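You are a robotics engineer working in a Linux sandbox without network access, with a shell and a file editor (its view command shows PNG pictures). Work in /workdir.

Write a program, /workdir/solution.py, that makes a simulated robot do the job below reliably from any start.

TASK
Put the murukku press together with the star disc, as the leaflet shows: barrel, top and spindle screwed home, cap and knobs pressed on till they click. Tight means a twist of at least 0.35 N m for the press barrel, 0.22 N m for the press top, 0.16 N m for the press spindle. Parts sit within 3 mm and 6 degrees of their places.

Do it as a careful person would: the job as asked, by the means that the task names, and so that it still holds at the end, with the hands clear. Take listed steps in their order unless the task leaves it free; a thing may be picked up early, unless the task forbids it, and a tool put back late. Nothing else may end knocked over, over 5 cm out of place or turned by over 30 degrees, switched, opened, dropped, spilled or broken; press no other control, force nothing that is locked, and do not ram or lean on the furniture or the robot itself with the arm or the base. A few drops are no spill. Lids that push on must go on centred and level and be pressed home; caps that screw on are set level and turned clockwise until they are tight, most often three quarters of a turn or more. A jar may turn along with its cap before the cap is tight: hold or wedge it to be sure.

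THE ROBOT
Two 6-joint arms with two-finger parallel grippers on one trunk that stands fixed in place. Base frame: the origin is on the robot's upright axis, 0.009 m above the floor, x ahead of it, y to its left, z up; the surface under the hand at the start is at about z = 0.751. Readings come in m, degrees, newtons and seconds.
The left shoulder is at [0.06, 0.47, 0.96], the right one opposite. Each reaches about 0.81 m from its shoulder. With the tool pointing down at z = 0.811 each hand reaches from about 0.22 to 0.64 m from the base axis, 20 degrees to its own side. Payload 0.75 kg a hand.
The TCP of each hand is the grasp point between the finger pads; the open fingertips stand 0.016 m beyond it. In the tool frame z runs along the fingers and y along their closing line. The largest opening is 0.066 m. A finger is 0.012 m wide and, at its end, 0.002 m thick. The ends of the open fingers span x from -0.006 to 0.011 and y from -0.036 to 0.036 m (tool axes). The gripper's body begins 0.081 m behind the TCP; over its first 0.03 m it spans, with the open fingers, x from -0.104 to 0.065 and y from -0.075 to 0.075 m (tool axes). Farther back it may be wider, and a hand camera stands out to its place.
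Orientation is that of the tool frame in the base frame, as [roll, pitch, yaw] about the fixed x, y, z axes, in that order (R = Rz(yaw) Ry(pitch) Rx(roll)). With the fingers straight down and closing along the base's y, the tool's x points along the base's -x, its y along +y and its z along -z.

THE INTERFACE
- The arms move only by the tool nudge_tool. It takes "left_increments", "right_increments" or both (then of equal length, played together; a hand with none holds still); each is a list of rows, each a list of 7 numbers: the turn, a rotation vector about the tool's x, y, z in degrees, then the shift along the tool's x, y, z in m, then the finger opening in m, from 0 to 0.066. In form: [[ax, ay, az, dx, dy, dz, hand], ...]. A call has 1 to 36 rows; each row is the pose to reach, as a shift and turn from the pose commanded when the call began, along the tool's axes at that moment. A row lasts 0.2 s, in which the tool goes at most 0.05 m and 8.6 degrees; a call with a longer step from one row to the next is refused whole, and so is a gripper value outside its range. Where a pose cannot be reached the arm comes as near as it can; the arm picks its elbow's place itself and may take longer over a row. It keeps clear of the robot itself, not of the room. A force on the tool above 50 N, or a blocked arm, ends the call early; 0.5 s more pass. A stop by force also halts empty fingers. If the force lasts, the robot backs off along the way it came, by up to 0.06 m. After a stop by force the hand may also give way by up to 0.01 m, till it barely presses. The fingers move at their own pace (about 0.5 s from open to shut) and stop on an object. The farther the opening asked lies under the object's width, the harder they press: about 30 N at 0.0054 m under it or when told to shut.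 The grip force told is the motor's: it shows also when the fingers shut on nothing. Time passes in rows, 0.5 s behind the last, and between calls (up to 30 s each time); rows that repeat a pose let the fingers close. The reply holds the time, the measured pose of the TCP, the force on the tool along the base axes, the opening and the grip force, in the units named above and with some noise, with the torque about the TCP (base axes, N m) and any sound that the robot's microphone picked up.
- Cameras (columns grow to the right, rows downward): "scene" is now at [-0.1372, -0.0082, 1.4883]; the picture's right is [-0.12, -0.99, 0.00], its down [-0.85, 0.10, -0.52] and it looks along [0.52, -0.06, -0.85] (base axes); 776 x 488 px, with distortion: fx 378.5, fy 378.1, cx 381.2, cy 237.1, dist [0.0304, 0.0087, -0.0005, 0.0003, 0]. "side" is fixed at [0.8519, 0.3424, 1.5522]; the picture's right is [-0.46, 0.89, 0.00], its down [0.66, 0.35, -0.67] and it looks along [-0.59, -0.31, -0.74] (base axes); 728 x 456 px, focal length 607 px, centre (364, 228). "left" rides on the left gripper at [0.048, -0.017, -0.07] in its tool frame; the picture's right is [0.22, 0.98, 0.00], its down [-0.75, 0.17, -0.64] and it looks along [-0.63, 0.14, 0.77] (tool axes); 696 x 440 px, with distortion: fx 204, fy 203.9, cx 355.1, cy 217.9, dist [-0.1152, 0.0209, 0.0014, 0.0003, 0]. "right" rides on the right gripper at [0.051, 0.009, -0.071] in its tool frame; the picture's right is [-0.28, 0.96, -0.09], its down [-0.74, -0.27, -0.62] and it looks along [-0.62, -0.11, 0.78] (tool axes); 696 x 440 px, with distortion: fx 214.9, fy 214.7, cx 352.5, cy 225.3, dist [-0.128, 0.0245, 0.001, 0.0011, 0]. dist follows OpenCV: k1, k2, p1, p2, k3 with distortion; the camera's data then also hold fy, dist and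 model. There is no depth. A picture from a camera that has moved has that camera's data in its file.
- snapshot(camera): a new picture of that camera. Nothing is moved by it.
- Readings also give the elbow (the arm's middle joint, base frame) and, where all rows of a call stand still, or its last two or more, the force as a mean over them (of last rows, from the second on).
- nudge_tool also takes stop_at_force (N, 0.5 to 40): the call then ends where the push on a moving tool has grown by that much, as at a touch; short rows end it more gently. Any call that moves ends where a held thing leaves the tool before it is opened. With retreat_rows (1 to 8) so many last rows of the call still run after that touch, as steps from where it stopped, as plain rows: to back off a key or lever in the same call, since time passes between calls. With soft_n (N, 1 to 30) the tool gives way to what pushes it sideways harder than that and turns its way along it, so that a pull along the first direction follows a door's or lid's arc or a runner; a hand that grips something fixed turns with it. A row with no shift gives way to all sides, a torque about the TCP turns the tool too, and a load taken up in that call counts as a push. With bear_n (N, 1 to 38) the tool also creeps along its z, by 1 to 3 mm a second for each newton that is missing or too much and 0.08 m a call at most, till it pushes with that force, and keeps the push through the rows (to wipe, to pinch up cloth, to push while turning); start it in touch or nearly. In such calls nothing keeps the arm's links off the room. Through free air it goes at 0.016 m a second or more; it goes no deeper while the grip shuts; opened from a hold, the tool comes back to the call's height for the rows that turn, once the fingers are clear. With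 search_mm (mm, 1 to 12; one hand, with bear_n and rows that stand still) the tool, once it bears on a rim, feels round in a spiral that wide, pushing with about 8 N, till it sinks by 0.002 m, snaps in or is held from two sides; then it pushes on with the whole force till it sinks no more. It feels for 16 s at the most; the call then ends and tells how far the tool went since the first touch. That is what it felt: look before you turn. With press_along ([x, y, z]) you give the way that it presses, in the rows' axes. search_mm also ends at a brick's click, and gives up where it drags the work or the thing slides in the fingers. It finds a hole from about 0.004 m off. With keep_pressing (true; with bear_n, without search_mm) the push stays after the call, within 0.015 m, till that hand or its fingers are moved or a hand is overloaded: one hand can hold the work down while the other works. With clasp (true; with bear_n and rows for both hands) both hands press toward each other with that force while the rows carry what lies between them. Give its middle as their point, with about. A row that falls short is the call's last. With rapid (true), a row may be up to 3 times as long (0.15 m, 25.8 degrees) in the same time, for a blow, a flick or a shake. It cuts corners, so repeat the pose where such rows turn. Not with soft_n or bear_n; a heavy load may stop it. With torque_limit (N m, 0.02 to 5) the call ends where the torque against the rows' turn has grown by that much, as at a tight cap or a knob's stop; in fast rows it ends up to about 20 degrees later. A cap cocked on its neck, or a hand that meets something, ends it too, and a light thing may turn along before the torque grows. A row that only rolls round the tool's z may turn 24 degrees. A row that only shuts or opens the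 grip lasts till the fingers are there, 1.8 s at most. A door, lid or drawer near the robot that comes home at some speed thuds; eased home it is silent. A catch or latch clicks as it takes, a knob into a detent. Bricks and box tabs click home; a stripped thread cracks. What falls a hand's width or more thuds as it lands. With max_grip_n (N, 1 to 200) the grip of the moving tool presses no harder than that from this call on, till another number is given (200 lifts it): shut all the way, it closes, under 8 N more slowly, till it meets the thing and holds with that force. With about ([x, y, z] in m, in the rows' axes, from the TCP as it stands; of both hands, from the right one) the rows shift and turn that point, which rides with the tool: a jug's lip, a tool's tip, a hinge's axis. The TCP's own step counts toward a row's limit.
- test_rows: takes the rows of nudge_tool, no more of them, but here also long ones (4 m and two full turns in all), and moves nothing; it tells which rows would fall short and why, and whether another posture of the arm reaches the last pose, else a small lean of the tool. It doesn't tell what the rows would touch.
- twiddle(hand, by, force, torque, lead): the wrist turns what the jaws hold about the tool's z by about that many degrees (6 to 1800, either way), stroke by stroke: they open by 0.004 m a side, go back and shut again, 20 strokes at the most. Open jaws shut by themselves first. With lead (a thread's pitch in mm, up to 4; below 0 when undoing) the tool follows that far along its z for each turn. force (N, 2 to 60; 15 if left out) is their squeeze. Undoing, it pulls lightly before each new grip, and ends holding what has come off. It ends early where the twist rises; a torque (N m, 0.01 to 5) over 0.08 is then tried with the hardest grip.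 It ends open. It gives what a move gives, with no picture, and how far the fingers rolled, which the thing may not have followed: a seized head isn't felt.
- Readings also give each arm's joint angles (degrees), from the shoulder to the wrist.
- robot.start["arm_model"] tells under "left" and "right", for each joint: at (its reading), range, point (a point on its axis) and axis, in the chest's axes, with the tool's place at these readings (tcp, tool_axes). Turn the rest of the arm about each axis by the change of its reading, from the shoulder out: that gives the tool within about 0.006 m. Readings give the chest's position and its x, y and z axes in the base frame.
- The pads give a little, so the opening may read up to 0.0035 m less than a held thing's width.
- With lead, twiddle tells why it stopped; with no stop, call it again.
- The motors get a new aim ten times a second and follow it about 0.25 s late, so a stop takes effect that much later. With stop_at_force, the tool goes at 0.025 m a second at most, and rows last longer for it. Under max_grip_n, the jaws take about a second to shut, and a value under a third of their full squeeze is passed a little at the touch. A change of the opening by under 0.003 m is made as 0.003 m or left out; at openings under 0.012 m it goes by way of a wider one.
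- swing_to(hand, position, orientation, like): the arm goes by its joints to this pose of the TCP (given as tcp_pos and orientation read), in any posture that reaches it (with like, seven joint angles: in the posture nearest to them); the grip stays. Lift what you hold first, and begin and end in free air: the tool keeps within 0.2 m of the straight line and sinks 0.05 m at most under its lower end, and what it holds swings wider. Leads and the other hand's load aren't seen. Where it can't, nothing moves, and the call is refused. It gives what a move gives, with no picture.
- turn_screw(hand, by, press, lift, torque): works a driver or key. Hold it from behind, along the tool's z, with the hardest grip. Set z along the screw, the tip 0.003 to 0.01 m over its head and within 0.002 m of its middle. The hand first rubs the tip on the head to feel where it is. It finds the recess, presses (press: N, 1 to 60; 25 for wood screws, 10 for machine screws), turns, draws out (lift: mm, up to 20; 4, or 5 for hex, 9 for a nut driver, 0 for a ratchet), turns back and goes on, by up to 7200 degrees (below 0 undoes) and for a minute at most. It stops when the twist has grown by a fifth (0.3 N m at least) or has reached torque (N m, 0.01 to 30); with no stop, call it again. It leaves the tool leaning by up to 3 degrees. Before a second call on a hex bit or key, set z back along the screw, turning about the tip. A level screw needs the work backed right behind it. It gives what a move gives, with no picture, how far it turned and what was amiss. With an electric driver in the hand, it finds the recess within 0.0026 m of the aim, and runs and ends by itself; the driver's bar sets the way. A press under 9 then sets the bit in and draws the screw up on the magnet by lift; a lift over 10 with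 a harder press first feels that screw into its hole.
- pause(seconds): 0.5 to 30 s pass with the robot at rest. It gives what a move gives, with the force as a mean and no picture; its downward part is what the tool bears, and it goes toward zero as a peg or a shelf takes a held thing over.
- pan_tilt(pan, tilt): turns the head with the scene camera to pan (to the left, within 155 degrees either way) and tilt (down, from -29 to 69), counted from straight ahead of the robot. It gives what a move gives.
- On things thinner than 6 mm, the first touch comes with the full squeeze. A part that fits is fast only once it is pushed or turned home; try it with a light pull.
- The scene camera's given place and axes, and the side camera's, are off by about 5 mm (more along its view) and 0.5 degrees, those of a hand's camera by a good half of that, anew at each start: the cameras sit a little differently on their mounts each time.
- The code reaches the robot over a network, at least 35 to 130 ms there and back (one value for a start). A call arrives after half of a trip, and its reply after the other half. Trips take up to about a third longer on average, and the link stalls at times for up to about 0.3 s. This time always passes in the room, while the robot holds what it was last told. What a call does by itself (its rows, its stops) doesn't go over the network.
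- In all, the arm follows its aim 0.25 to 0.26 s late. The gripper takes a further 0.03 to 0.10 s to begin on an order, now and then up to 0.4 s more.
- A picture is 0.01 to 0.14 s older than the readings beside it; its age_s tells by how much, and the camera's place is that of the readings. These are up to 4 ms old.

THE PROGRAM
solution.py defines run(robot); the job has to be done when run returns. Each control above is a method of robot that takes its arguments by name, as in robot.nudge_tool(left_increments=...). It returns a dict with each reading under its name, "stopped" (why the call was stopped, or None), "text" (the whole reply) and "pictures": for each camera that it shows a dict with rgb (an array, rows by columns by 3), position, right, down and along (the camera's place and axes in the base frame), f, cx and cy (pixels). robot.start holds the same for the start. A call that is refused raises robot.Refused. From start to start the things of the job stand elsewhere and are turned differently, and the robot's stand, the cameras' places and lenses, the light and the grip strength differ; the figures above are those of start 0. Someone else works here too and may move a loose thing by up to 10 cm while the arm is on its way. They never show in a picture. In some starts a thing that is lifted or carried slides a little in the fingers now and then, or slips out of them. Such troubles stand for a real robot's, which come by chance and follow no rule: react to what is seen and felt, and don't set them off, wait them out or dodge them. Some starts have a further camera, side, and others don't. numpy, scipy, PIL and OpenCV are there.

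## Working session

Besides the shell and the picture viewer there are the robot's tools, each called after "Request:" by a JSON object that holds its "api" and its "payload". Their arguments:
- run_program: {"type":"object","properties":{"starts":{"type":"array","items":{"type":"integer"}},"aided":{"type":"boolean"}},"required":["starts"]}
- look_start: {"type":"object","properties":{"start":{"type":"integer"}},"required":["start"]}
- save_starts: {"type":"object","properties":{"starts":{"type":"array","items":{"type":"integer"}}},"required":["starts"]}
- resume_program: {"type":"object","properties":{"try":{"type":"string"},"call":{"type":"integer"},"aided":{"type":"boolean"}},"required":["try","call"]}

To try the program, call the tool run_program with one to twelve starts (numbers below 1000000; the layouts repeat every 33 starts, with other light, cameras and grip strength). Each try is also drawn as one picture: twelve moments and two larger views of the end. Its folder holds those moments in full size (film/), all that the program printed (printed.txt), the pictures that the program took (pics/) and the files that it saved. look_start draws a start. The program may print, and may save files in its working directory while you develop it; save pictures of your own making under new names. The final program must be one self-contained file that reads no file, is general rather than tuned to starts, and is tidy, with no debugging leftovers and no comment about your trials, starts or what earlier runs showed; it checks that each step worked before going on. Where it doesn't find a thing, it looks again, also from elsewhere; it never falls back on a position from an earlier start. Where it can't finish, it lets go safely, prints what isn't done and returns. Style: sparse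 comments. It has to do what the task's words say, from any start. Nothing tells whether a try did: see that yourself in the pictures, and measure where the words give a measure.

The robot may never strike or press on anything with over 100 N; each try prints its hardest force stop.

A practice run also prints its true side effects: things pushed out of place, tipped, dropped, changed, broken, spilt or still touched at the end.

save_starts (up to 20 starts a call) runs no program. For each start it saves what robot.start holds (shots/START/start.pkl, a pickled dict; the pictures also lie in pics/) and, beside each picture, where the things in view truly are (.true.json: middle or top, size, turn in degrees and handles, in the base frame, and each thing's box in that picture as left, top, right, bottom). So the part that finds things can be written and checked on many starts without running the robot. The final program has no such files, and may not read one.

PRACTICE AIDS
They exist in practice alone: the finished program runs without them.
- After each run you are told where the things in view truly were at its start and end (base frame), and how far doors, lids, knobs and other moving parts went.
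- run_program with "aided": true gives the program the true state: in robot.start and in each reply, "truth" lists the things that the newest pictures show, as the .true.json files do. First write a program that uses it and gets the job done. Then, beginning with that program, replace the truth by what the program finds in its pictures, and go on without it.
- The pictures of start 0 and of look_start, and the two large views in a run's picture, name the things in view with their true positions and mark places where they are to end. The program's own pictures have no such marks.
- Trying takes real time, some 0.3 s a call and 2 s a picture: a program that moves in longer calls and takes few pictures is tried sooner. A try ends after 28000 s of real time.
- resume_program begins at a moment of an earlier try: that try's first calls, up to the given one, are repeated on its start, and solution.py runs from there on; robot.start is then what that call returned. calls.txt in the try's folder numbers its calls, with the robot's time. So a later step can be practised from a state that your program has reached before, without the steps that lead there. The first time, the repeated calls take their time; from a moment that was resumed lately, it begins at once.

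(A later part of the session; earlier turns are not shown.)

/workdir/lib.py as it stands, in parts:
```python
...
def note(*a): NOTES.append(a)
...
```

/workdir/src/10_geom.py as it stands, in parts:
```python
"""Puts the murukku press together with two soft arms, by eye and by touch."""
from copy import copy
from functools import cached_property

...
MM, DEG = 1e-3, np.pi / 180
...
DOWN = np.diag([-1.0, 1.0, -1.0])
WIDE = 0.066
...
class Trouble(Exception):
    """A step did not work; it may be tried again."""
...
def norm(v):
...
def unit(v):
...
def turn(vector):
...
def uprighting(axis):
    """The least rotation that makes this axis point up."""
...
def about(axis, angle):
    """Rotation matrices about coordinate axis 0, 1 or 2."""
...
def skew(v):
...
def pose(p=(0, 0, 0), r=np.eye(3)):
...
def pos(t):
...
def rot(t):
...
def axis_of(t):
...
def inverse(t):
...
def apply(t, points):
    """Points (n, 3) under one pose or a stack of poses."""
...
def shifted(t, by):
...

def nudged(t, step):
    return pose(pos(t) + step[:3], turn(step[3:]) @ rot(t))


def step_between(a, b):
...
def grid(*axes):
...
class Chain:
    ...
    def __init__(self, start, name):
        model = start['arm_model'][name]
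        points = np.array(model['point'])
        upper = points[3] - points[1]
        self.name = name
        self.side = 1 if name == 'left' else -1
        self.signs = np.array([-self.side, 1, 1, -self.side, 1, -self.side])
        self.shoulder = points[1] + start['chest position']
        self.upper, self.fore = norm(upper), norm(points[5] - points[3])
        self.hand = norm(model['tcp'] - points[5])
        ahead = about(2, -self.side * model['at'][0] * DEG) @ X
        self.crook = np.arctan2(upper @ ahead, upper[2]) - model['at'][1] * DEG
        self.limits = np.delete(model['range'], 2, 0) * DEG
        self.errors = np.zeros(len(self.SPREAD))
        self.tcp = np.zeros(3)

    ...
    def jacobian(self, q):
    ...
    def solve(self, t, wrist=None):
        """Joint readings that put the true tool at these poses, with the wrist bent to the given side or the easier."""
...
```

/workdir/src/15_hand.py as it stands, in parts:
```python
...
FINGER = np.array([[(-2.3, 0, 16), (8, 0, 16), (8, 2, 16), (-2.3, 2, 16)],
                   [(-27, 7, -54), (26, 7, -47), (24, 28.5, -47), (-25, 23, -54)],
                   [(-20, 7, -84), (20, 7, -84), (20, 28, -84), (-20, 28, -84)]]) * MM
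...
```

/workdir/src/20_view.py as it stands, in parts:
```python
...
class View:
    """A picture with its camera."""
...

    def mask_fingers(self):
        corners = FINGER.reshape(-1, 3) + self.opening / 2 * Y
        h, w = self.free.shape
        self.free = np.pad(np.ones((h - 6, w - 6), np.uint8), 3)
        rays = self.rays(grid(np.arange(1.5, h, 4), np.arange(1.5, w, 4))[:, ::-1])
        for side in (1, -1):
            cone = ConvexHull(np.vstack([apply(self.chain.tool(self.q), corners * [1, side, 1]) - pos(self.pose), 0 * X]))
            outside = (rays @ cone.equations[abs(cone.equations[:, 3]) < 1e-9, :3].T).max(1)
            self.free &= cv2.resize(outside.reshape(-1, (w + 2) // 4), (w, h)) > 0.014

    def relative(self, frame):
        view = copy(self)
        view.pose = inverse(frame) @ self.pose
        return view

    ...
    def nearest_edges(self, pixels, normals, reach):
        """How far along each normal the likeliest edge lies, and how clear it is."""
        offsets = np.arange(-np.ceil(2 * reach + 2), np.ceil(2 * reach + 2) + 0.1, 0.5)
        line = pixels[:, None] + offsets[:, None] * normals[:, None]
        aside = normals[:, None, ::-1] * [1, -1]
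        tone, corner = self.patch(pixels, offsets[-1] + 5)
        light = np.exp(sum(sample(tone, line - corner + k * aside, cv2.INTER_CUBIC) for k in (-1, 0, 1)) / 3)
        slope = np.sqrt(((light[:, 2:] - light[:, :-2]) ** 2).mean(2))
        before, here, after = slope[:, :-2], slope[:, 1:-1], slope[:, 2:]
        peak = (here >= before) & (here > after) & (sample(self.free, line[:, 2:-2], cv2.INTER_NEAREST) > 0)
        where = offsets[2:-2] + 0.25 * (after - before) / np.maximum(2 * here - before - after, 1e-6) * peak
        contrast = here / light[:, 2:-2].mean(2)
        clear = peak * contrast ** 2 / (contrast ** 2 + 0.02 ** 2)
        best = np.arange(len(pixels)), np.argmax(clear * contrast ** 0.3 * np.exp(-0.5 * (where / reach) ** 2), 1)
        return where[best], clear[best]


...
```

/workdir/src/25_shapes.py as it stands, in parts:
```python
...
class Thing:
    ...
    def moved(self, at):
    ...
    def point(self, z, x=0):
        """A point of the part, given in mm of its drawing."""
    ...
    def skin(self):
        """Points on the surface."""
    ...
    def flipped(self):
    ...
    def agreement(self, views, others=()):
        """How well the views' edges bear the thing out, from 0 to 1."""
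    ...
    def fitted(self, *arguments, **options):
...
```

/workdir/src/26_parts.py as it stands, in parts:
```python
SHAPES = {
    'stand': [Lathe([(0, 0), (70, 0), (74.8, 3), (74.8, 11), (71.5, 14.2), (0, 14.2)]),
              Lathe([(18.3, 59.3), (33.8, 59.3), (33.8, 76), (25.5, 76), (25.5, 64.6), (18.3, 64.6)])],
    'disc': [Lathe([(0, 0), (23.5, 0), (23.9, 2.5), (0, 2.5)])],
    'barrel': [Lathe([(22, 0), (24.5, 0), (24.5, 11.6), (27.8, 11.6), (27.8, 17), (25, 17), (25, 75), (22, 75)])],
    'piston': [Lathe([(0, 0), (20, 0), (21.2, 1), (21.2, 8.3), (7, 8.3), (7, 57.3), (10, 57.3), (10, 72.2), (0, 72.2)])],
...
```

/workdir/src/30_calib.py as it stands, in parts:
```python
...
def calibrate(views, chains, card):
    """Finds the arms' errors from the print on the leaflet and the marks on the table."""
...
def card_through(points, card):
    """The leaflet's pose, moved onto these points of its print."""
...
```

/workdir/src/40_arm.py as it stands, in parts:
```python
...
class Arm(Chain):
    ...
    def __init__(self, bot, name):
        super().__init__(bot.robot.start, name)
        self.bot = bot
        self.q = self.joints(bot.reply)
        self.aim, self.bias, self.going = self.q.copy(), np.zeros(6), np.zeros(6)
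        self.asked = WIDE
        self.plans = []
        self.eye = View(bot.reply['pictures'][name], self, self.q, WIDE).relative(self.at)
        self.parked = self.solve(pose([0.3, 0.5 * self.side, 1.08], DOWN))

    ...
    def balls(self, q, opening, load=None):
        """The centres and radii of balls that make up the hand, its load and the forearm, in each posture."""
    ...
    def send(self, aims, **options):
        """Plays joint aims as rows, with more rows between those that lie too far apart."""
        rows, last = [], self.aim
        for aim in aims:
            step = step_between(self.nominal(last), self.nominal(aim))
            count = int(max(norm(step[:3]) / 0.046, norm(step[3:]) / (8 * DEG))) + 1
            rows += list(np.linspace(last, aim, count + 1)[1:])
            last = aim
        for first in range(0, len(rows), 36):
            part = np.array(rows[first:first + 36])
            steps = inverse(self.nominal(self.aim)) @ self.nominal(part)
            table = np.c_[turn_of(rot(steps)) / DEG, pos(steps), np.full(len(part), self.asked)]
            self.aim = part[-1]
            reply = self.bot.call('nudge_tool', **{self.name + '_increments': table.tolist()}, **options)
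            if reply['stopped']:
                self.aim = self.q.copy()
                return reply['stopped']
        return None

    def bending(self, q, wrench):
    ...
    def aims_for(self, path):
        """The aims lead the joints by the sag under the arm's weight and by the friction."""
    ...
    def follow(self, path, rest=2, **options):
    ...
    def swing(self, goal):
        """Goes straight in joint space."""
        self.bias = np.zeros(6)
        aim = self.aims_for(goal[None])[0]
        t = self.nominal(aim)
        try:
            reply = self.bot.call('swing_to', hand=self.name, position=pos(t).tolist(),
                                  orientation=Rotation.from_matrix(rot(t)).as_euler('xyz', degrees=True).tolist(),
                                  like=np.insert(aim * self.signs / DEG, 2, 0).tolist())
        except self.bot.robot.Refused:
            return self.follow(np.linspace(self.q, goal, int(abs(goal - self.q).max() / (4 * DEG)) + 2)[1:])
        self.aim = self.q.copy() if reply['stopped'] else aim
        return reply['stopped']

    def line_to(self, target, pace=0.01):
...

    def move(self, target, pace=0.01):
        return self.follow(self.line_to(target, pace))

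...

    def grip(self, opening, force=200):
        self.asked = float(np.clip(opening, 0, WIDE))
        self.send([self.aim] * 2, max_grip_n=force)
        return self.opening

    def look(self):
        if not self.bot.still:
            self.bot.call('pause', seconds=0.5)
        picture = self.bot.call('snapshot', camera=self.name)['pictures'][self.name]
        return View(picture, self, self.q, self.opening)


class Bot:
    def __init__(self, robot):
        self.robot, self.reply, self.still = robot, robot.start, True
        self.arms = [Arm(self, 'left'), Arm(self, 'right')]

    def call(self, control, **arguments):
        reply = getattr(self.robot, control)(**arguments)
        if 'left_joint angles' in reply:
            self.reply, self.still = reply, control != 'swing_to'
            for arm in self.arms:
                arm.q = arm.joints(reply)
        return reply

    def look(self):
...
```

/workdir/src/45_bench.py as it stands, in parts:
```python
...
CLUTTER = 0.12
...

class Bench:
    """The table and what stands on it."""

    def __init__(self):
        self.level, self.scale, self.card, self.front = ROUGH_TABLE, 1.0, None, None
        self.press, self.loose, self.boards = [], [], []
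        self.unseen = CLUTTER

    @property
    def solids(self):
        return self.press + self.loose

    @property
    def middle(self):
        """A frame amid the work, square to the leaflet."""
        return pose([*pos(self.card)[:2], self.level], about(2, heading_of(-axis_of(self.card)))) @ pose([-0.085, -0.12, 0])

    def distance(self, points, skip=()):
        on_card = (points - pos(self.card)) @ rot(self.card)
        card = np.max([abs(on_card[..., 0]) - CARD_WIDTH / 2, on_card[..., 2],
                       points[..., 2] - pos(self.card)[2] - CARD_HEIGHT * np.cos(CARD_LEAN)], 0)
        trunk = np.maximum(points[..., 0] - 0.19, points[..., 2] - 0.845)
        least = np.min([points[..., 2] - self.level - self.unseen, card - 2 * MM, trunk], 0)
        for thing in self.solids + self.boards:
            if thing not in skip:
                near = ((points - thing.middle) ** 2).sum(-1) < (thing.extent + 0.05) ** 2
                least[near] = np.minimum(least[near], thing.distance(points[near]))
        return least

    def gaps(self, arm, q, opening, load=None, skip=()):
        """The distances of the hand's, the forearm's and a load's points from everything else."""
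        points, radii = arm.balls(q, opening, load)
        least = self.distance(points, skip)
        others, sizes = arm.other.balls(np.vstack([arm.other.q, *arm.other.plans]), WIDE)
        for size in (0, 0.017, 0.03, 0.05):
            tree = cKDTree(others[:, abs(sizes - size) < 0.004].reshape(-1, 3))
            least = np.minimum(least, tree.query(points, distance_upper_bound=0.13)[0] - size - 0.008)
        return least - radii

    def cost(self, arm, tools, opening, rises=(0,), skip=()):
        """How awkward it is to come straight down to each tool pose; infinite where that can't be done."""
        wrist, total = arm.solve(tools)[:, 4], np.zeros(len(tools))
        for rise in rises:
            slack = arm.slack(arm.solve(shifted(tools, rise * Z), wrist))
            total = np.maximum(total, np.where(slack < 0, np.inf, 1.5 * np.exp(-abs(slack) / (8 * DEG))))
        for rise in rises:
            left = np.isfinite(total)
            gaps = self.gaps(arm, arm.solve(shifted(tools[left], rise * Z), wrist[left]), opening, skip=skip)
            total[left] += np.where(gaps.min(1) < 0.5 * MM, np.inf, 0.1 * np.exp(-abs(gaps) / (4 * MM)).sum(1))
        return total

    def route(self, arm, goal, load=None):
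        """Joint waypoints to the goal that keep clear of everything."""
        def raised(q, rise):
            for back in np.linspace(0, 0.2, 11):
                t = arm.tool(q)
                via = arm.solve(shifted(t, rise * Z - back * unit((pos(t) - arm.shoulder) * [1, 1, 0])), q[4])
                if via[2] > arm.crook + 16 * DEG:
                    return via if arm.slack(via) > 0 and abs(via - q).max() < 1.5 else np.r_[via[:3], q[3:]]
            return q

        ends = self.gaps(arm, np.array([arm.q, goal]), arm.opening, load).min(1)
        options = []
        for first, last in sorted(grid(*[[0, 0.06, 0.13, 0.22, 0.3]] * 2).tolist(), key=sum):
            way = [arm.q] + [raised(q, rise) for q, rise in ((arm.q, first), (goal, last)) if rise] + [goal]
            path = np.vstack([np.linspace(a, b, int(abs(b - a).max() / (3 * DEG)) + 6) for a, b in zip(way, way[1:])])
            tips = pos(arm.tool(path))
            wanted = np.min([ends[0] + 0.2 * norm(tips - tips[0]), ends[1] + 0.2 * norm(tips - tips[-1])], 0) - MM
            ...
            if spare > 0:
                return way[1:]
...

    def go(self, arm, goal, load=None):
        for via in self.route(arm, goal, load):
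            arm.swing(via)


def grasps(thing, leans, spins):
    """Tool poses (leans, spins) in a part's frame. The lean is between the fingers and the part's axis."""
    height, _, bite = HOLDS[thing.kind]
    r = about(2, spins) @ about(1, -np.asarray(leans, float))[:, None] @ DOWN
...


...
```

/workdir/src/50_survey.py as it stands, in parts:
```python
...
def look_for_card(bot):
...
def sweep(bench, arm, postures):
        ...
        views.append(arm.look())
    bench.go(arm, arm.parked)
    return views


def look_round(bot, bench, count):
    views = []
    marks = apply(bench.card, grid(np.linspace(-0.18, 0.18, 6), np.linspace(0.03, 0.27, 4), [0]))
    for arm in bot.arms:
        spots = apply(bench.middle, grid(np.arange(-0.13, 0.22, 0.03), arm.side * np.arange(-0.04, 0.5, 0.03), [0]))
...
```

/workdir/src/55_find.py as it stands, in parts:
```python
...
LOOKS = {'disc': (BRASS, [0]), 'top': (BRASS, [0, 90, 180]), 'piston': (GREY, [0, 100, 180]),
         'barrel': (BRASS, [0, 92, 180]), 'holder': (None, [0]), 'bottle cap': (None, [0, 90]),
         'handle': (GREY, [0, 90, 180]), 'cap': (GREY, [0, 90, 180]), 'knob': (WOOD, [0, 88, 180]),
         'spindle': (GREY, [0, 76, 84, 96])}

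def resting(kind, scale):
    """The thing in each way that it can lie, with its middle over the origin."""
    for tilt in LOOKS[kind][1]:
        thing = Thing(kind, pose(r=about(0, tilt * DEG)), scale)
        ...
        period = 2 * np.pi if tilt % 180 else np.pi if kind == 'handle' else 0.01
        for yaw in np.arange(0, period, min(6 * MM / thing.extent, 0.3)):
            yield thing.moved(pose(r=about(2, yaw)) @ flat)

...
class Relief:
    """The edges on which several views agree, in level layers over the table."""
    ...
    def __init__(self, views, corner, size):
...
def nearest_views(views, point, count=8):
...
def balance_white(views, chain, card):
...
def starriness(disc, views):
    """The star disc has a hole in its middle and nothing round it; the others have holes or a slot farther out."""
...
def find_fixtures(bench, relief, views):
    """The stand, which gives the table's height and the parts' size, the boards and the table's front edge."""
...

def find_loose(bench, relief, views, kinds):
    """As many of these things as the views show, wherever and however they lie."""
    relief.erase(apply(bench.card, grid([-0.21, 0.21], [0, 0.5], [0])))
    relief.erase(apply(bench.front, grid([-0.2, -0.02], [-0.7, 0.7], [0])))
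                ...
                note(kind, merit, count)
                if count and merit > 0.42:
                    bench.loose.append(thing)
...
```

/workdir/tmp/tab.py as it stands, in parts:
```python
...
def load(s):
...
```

```bash
cd /workdir && python - <<'E'
p='src/10_geom.py'; s=open(p).read()
s=s.replace("from copy import copy\n","from collections import namedtuple\nfrom copy import copy\n").replace("self.tcp = np.zeros(3)","self.tcp = np.array([-0.3, 0.6, 0]) * MM")
s=s.replace('''def nudged(t, step):''','''def turned(t, r, centre):
    return pose(centre, r) @ pose(-centre) @ t


def nudged(t, step):''')
open(p,'w').write(s)

p='src/20_view.py'; s=open(p).read()
a=s.index("    def mask_fingers(self):"); b=s.index("    def relative(")
s=s[:a]+'''    def mask_fingers(self, *hands):
        """Marks what is hidden by the camera's own fingers, and by those of these hands (pose, opening)."""
        h, w = self.free.shape
        self.free = np.pad(np.ones((h - 6, w - 6), np.uint8), 3)
        rays = self.rays(grid(np.arange(1.5, h, 4), np.arange(1.5, w, 4))[:, ::-1])
        for tool, opening in ((self.chain.tool(self.q), self.opening), *hands):
            for side in (1, -1):
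                corners = apply(tool, (FINGER.reshape(-1, 3) + opening / 2 * Y) * [1, side, 1])
                cone = ConvexHull(np.vstack([corners - pos(self.pose), 0 * X]))
                outside = (rays @ cone.equations[abs(cone.equations[:, 3]) < 1e-9, :3].T).max(1)
                self.free &= cv2.resize(outside.reshape(-1, (w + 2) // 4), (w, h)) > 0.014

'''+s[b:]
open(p,'w').write(s)

p='src/26_parts.py'; s=open(p).read()
s+="SHAPES['spare disc'] = SHAPES['disc']\n"
open(p,'w').write(s)

p='src/40_arm.py'; s=open(p).read()
s=s.replace('''                self.aim = self.q.copy()
                return reply['stopped']
        return None
''','''                return self.halted()
        return False

    def halted(self):
        self.bias, self.going = np.zeros(6), np.zeros(6)
        self.aim = self.aims_for(self.q[None])[0]
        return True
''').replace('''too far apart."""''','''too far apart. Tells if they were stopped."""''')
s=s.replace('''        self.aim = self.q.copy() if reply['stopped'] else aim
        return reply['stopped']
''','''        self.aim = aim
        return bool(reply['stopped']) and self.halted()
''')
a=s.index("    def move(self"); b=s.index("    def grip(")
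s=s[:a]+'''    def track(self, path, rest):
        """Follows a path and learns from the miss at its end."""
        if self.follow(path, rest):
            raise Trouble(self.bot.reply['stopped'])
        self.bias = np.clip(self.bias + 0.4 * (path[-1] - self.q), -DEG, DEG)

    def move(self, target, pace=0.01):
        self.track(self.line_to(target, pace), 2)

    def creep(self, target, point, across=0.3 * MM, up=0.8 * MM):
        """Takes a point of the tool (given at the target) nearer, by the joints that can do it most finely.
        Tells if it is there already."""
        weigh = np.block([[np.eye(3), -skew(point - pos(target))], [np.zeros((3, 3)), np.eye(3)]])
        weigh /= np.array([across, across, up, 0.7 * DEG, 0.7 * DEG, 1.5 * DEG])[:, None]
        miss = weigh @ step_between(self.at, target)
        if max(norm(miss[:2]), abs(miss[2]), norm(miss[3:])) < 1.4:
            return True
        effect, choices = weigh @ self.jacobian(self.q), grid(*[[0, 1]] * 6)[1:]
        moves = np.linalg.pinv(effect * choices[:, None]) @ miss
        scatter = choices * (0.025 * DEG + 0.1 * abs(np.sign(moves) - self.going) * self.FRICTION[0])
        left = norm(moves @ effect.T - miss) ** 2 + norm(scatter * norm(effect.T)) ** 2
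        self.track([self.q + moves[np.argmin(left)]], 1)
        return False

    def settle(self, target, point, tries, **limits):
        return any(self.creep(target, point, **limits) for _ in range(tries))

'''+s[b:]
s=s.replace('''    @property
    def other(self):''','''    @property
    def holding(self):
        return self.asked == 0 and self.opening > 5 * MM

    @property
    def force(self):
        return np.array(self.bot.reply.get(self.name + '_mean force', self.bot.reply[self.name + '_wrist_force']))

    def twist(self, centre):
        """The torque on the tool about the upright through a point."""
        return (self.bot.reply[self.name + '_wrist_torque'] + np.cross(pos(self.at) - centre, self.force))[2]

    @property
    def other(self):''')
s=s.replace('''        return View(picture, self, self.q, self.opening)
''','''        view = View(picture, self, self.q, self.opening)
        view.mask_fingers((self.other.at, self.other.opening))
        return view
''')
s=s.replace("self.robot, self.reply, self.still = robot, robot.start, True","self.robot, self.reply, self.still, self.heard = robot, robot.start, True, ''")
s=s.replace('''        if 'left_joint angles' in reply:''','''        self.heard += str(reply.get('heard', ''))
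        if 'left_joint angles' in reply:''')
open(p,'w').write(s)

p='src/45_bench.py'; s=open(p).read()
a=s.index("PAD = "); b=s.index("class Bench")
s=s[:a]+"STEPS = ['disc', 'barrel', 'piston', 'top', 'spindle', 'handle', 'cap', 'knob', 'knob']\n\n\n"+s[b:]
s=s[:s.index("\n\ndef grasps")]
s=s.replace('''    def __init__(self):
        self.level''','''    def __init__(self, bot):
        self.bot = bot
        self.level''')
s=s.replace('''    def distance(self, points, skip=()):
''','''    def part(self, kind):
        return next(thing for thing in self.press if thing.kind == kind)

    def distance(self, points, skip=()):
        """The press's loose parts may be brushed aside, so they count as a little less solid."""
''')
s=s.replace('''                least[near] = np.minimum(least[near], thing.distance(points[near]))
        return least
''','''                gap = thing.distance(points[near])
                if thing in self.loose and thing.kind in STEPS:
                    gap = np.maximum(gap, 1.7 * MM + 0.15 * gap)
                least[near] = np.minimum(least[near], gap)
        return least

    def astray(self, points):
        """How far points lie outside the part of the table whose things are known."""
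        known = [t.skin() for t in self.solids] + [apply(b.at, grid([-1, 1], [-1, 1], [0]) * b.half) for b in self.boards]
        hull = ConvexHull(np.vstack(known + [grid([-0.3, 0.25], [-0.6, 0.6], [0])])[:, :2]).equations
        return (points[..., :2] @ hull[:, :2].T + hull[:, 2]).max(-1)
''')
s=s.replace('''        return least - radii
''','''        low = points[..., 2] - radii < self.level + CLUTTER + 0.01
        least -= radii
        if low.any() and not self.unseen:
            unknown = 0.04 - self.astray(points[low]) - np.broadcast_to(radii, low.shape)[low]
            least[low] = np.minimum(least[low], np.maximum(unknown, 3 * MM))
        return least
''')
a=s.index("    def cost("); b=s.index("    def route(")
s=s[:a]+'''    def cost(self, arm, tools, opening, rises, thing=None, skip=(), wrist=None):
        """How awkward it is to come straight down to each tool pose at a thing; infinite where that can't be done."""
        wrist, total = arm.solve(tools, wrist)[:, 4], np.zeros(len(tools))
        for rise in rises:
            slack = arm.slack(arm.solve(shifted(tools, rise * Z), wrist))
            total = np.maximum(total, np.where(slack < 0, np.inf, 1.5 * np.exp(-abs(slack) / (8 * DEG))))
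        for rise in rises:
            left = np.isfinite(total)
            q = arm.solve(shifted(tools[left], rise * Z), wrist[left])
            gaps = self.gaps(arm, q, opening, skip=(thing, *skip))
            if thing:
                points, radii = arm.balls(q, opening)
                gaps = np.minimum(gaps, 2 * (thing.distance(points) - radii))
            crowding = 0.05 * np.exp(-abs(gaps) / (4 * MM)) + np.exp(-abs(gaps) / (0.6 * MM))
            total[left] += np.where(gaps.min(1) < 0.5 * MM, np.inf, crowding.sum(1))
        return total

'''+s[b:]
s=s.replace('''            arm.swing(via)
''','''            if arm.swing(via):
                raise Trouble(self.bot.reply['stopped'])

    def park(self, arm):
        arm.plans = []
        if abs(arm.q - arm.parked).max() > 5 * DEG:
            self.go(arm, arm.parked)
''')
open(p,'w').write(s)

p='src/50_survey.py'; s=open(p).read()
s=s.replace("    bench.go(arm, arm.parked)\n","    bench.park(arm)\n").replace("def look_round(bot, bench, count):","def look_round(bench, count):").replace("for arm in bot.arms:","for arm in bench.bot.arms:")
open(p,'w').write(s)

p='src/55_find.py'; s=open(p).read()
s=s.replace('''def find_loose(bench, relief, views, kinds):
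    """As many of these things as the views show, wherever and however they lie."""
''','''def find_loose(bench, relief, views):
    """What is not on the press yet, wherever and however it lies. Tells if all its parts were found."""
    wanted = STEPS[len(bench.press) - 1:]
    kinds = wanted + ['disc', 'disc', 'holder', 'bottle cap']
''')
s=s.replace("if count and merit > 0.42:","if count and merit > {'disc': 0.6, 'cap': 0.55}.get(kind, 0.41):")
s+='''    discs = sorted((t for t in bench.loose if t.kind == 'disc'), key=lambda t: -starriness(t, nearest_views(views, t.middle)))
    for disc in discs[wanted.count('disc'):]:
        disc.kind = 'spare disc'
    return sum(t.kind in wanted for t in bench.loose) == len(wanted)


def relief_of(bench, views):
    return Relief(views, bench.middle @ pose([-0.19, -0.58, -0.021]), (0.42, 1.1, 0.129))


def search(bench):
    """Looks the table over anew."""
    for _ in range(2):
        bench.loose, bench.unseen = [], CLUTTER
        views = look_round(bench, 12)
        bench.unseen = 0
        if find_loose(bench, relief_of(bench, views), views):
            return


def survey(bench):
    """Learns how the arms truly stand and where everything is."""
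    arms = bench.bot.arms
    for arm in arms:
        arm.swing(arm.parked)
    head, bench.card = look_for_card(bench.bot)
    views = []
    for count in (14, 8):
        views += look_round(bench, count)
        print_marks, _, fits = calibrate([head] + views, arms, bench.card)
        note('fits', fits)
        if all(sum(v.chain is arm and n > 15 for v, n in zip(views, fits[1:])) > 7 for arm in arms):
            break
    bench.card, bench.unseen = card_through(print_marks, bench.card), 0
    for arm in arms:
        balance_white(views, arm, bench.card)
    relief = relief_of(bench, views)
    find_fixtures(bench, relief, views)
    if not find_loose(bench, relief, views):
        search(bench)
'''
open(p,'w').write(s)
E
cat > src/60_grasp.py <<'E'


# ---------------------------------------------------------------- picking up and setting down

PAD = np.array([3, 0, 16]) * MM
LEANS = np.arange(-170, 181, 10) * DEG
# Where a part is gripped: height and width there, how far the fingertips reach past that point (mm), and a penalty.
Hold = namedtuple('Hold', 'height width bite penalty', defaults=[0])
HOLDS = {'disc': [Hold(1.2, 47.5, 3.5), Hold(1.2, 47.5, 0, 3), Hold(1.2, 47.5, -1, 6)],
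         'barrel': [Hold(48, 50, 9), Hold(62, 50, 7, 1), Hold(28, 50, 7, 1)],
         'piston': [Hold(65, 20, 6), Hold(46, 14, 4, 3), Hold(4.5, 42.4, 3, 3)],
         'top': [Hold(27, 26, 4), Hold(8, 57.6, 5, 2)],
         'spindle': [Hold(55, 22, 4), Hold(36, 10.8, 3, 2)],
         'handle': [Hold(7.5, 21.8, 3), Hold(8.5, 21.8, 2, 1), Hold(4, 21.8, 3, 2)],
         'cap': [Hold(7, 17.6, 3), Hold(7, 17.6, 1.5, 1), Hold(3.5, 17.6, 2, 2)],
         'knob': [Hold(20.5, 22.8, 5), Hold(20.5, 22.8, 2.5, 1)]}
BEST_LEAN = {'disc': 5 * DEG, 'piston': 10 * DEG, 'top': 25 * DEG, 'handle': 20 * DEG, 'cap': 25 * DEG}
Grasp = namedtuple('Grasp', 'cost thing arm hold tool opening', defaults=[np.inf] + 5 * [None])


def grasps(thing, hold, leans, spins):
    """Tool poses (leans, spins) at a part. The lean is between the fingers and the part's axis."""
    r = about(2, spins) @ about(1, -np.asarray(leans, float))[:, None] @ DOWN
    return thing.at @ pose(hold.height * MM * thing.scale * Z - r @ (PAD - hold.bite * MM * Z), r)


def opening_for(thing, hold, spare):
    return min((hold.width * thing.scale + spare) * MM, WIDE)


def grasp_costs(bench, arm, tools, opening, rises, **options):
    roll = tools[..., 2, 1]
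    sane = (axis_of(tools)[..., 2] < 0.2) & (abs(roll) < 0.55)
    costs = np.full(sane.shape, np.inf)
    costs[sane] = bench.cost(arm, tools[sane], opening, rises, **options) + 8 * roll[sane] ** 2
    return costs


def plan_grasp(bench, thing, onward, skip=()):
    """The best grasp; onward(arm, hold) tells for each lean what it costs to go on with it."""
    best, spins = Grasp(), np.arange(0, 360, 180 if thing.kind == 'handle' else 15) * DEG
    for hold in HOLDS[thing.kind]:
        tools = grasps(thing, hold, LEANS, spins)
        for arm in bench.bot.arms:
            for spare, penalty in ((14, 0), (9, 0.5), (5, 1.5)):
                rest = onward(arm, hold) + hold.penalty + penalty
                some = rest < best.cost
                if some.any():
                    opening = opening_for(thing, hold, spare)
                    costs = grasp_costs(bench, arm, tools[some], opening, (0, 0.012, 0.028, 0.045), thing=thing, skip=skip)
                    costs += rest[some, None]
                    if costs.min() < best.cost:
                        best = Grasp(costs.min(), thing, arm, hold, tools[some].reshape(-1, 4, 4)[costs.argmin()], opening)
    return best


def likeliest(guesses, views, shift, tilt, others):
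    """The guess that the views bear out best once it is fitted, and how well; the first wins a near tie."""
    fits = [guess.fitted(views, shift, tilt, (5, 3, 1.5, 1), others) for guess in guesses]
    scores = np.array([fit.agreement(views, others) for fit in fits])
    best = np.argmax(scores - 0.03 * (np.arange(len(fits)) > 0))
    note('   likeliest', best, scores[0], scores[best], scores[-1], (fits[best].middle - guesses[0].middle) / MM)
    return fits[best], scores[best]


def pick_up(bench, grasp):
    """The part in the tool's frame; None if it lay otherwise than was thought, so that another grasp is needed."""
    _, thing, arm, hold, tool, opening = grasp
    bench.park(arm.other)
    arm.grip(opening + 0.01)
    bench.go(arm, arm.solve(shifted(tool, 0.045 * Z), arm.solve(tool)[4]))
    others, views, seen = [t for t in bench.solids if t is not thing], [], thing
    tilt = 0 if thing.kind != 'handle' and np.sin(thing.tilt) < 0.02 else np.array([1.5, 1.5, 5]) * DEG
    for rise in (0.022, 0.005):
        views.append(arm.look())
        guesses = [seen.moved(shifted(seen.at, d)) for d in grid([0, -6, 6], [0, -6, 6], [0]) * MM]
        guesses += [seen.flipped()] * (thing.kind in ('barrel', 'spindle', 'knob'))
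        seen, score = likeliest(guesses, views, np.array([3, 3, 0.3]) * MM, tilt, others)
        bench.loose = [t for t in bench.loose if t in others] + [seen] * int(score > 0.17)
        if score <= 0.17 or norm(seen.middle - thing.middle) > 4 * MM or axis_of(seen.at) @ axis_of(thing.at) < 0.98:
            arm.move(shifted(tool, 0.045 * Z))
            return None
        target = seen.at @ inverse(thing.at) @ tool
        arm.asked = opening
        arm.move(shifted(target, rise * Z))
    arm.settle(target, pos(target), 5, across=0.7 * MM, up=0.7 * MM)
    note('   at', step_between(target, arm.at)[:3] / MM)
    held = seen.moved(inverse(arm.at) @ seen.at)
    gripped = held.point(hold.height)
    squared = uprighting(unit(axis_of(held.at) * [1, 0, 1])).T @ uprighting(axis_of(held.at))
    squared = turn(np.cross(axis_of(held.at), unit(axis_of(held.at) * [1, 0, 1])))
    held = held.moved(shifted(turned(held.at, squared, gripped), -gripped * Y))
    misfit = arm.grip(0) - opening_for(thing, hold, -1)
    note('   grip', misfit / MM)
    if abs(misfit) > 3 * MM:
        arm.grip(opening)
        arm.move(shifted(target, 0.045 * Z))
        return None
    bench.loose.remove(seen)
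    arm.load, arm.hold = held, hold
    arm.move(shifted(target, 0.045 * Z), 0.007)
    return held


def place_for(bench, arm, at, rises, arc=0):
    """The tool pose that puts the load at this pose, turned about its own axis as suits the arm best."""
    tools = at @ pose(r=about(2, np.arange(0, 360, 7.5) * DEG)) @ inverse(arm.load.at)
    costs = with_arc(grasp_costs(bench, arm, tools, opening_for(arm.load, arm.hold, 8), rises), arc // 7.5)
    if not np.isfinite(costs.min()):
        raise Trouble('it is held so that it cannot be put in place')
    return tools[costs.argmin()]


def with_arc(costs, steps):
    """Costs over a full turn of spins, raised where the hand can't go on clockwise for so many steps."""
    return costs + sum(np.minimum(np.roll(costs, k + 1, -1), 4) for k in range(int(steps))) / max(steps, 1)


def free_spots(bench, thing):
    """Level places where the thing has room, the best first."""
    spots = apply(bench.front, grid(np.arange(0.045, 0.27, 0.015), np.arange(-0.42, 0.42, 0.015), [0]))
    rim = spots[:, None] + (thing.extent + 4 * MM) * about(2, np.arange(12) * 30 * DEG)[..., 0]
    raised = np.any([board.distance(rim * [1, 1, 0] + board.middle * Z) < 0 for board in bench.boards], 0)
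    spots[:, 2] = bench.level + 8 * MM * bench.scale * raised[:, 0]
    spots = spots[raised.all(1) | ~raised.any(1)]
    room = np.min([norm((spots - t.middle)[:, :2]) - norm((t.skin() - t.middle)[:, :2]).max()
                   for t in bench.solids if t is not thing]
                  + [(spots - pos(bench.card)) @ axis_of(bench.card), 0.02 - bench.astray(spots),
                     (spots - pos(bench.front)) @ rot(bench.front)[:, 0]], 0) - thing.extent
    merit = np.minimum(room, 0.035) - 0.06 * norm(spots - pos(bench.press[0].at))
    chosen = []
    for k in np.argsort(-merit):
        if room[k] > 8 * MM and all(norm(spots[k] - spot) > 0.07 for spot in chosen):
            chosen.append(spots[k])
    return chosen


def ways_to_rest(thing, spot):
    tilts = [0] if thing.kind == 'handle' else [84] if thing.kind == 'spindle' else LOOKS[thing.kind][1][:2]
    return [t.moved(shifted(t.at, spot)) for t in resting(thing.kind, thing.scale, tilts, 45 * DEG)]


def set_down(bench, arm, rest):
    tool = place_for(bench, arm, shifted(rest.at, MM * Z), (0, 0.02, 0.04))
    bench.park(arm.other)
    bench.go(arm, arm.solve(shifted(tool, 0.04 * Z), arm.solve(tool)[4]), arm.load)
    arm.move(shifted(tool, 0.006 * Z))
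    arm.move(shifted(tool, -0.002 * Z), 0.002)
    if arm.holding:
        bench.loose.append(arm.load.moved(shifted(tool, -MM * Z) @ arm.load.at))
    arm.grip(arm.opening + 0.009)
    arm.load = None
    arm.move(shifted(tool, 0.04 * Z), 0.006)


def put_aside(bench, arm):
    """Sets the load down wherever that can be done."""
    for spot in free_spots(bench, arm.load):
        for rest in ways_to_rest(arm.load, spot):
            try:
                place_for(bench, arm, shifted(rest.at, MM * Z), (0, 0.02, 0.04))
            except Trouble:
                continue
            return set_down(bench, arm, rest)
    raise Trouble('there is no room to set it down')


def plan_shift(bench, thing, onward):
    """A grasp and a place to rest the thing, from where it can be taken as it has to be."""
    best, spins = (np.inf, None, None), np.arange(0, 360, 15) * DEG
    for spot in free_spots(bench, thing)[:10]:
        for rest in ways_to_rest(thing, spot):
            @cache
            def lowering(arm, hold, rest=rest):
                return grasp_costs(bench, arm, grasps(rest, hold, LEANS, spins), opening_for(thing, hold, 9),
                                   (0, 0.02, 0.045), skip=[thing]).min(1)

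            first = plan_grasp(bench, thing, lowering)
            if first.cost < best[0]:
                total = first.cost + plan_grasp(bench, rest, onward, [thing]).cost
                if total < best[0]:
                    best = total, first, rest
        if best[0] < 12:
            break
    return best
E
python - <<'E'
p='/workdir/src/60_grasp.py'; s=open(p).read()
s=s.replace("    squared = uprighting(unit(axis_of(held.at) * [1, 0, 1])).T @ uprighting(axis_of(held.at))\n","")
open(p,'w').write(s)
p='/workdir/src/10_geom.py'; s=open(p).read(); s=s.replace("import cached_property","import cache, cached_property"); open(p,'w').write(s)
p='/workdir/src/40_arm.py'; s=open(p).read(); s=s.replace("        self.asked = WIDE\n        self.plans = []\n","        self.asked, self.load, self.hold, self.plans = WIDE, None, None, []\n"); open(p,'w').write(s)
p='/workdir/src/55_find.py'; s=open(p).read()
s=s.replace("def resting(kind, scale):","def resting(kind, scale, tilts=None, step=None):").replace("for tilt in LOOKS[kind][1]:","for tilt in tilts or LOOKS[kind][1]:").replace("np.arange(0, period, min(6 * MM / thing.extent, 0.3))","np.arange(0, period, step or min(6 * MM / thing.extent, 0.3))")
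open(p,'w').write(s)
E
python --version; sed -n 2,4p runs/026_start4/out.txt
```

```text
Python 3.13.15
29 637 185 [476 248 345 208 145 314 200 272 406 364 256 378 355 307 354  59  63  59  84 116  98 140 312 159 116 193 365 338 289] cpu 1.91 10 clock 86.8
MB 260
```

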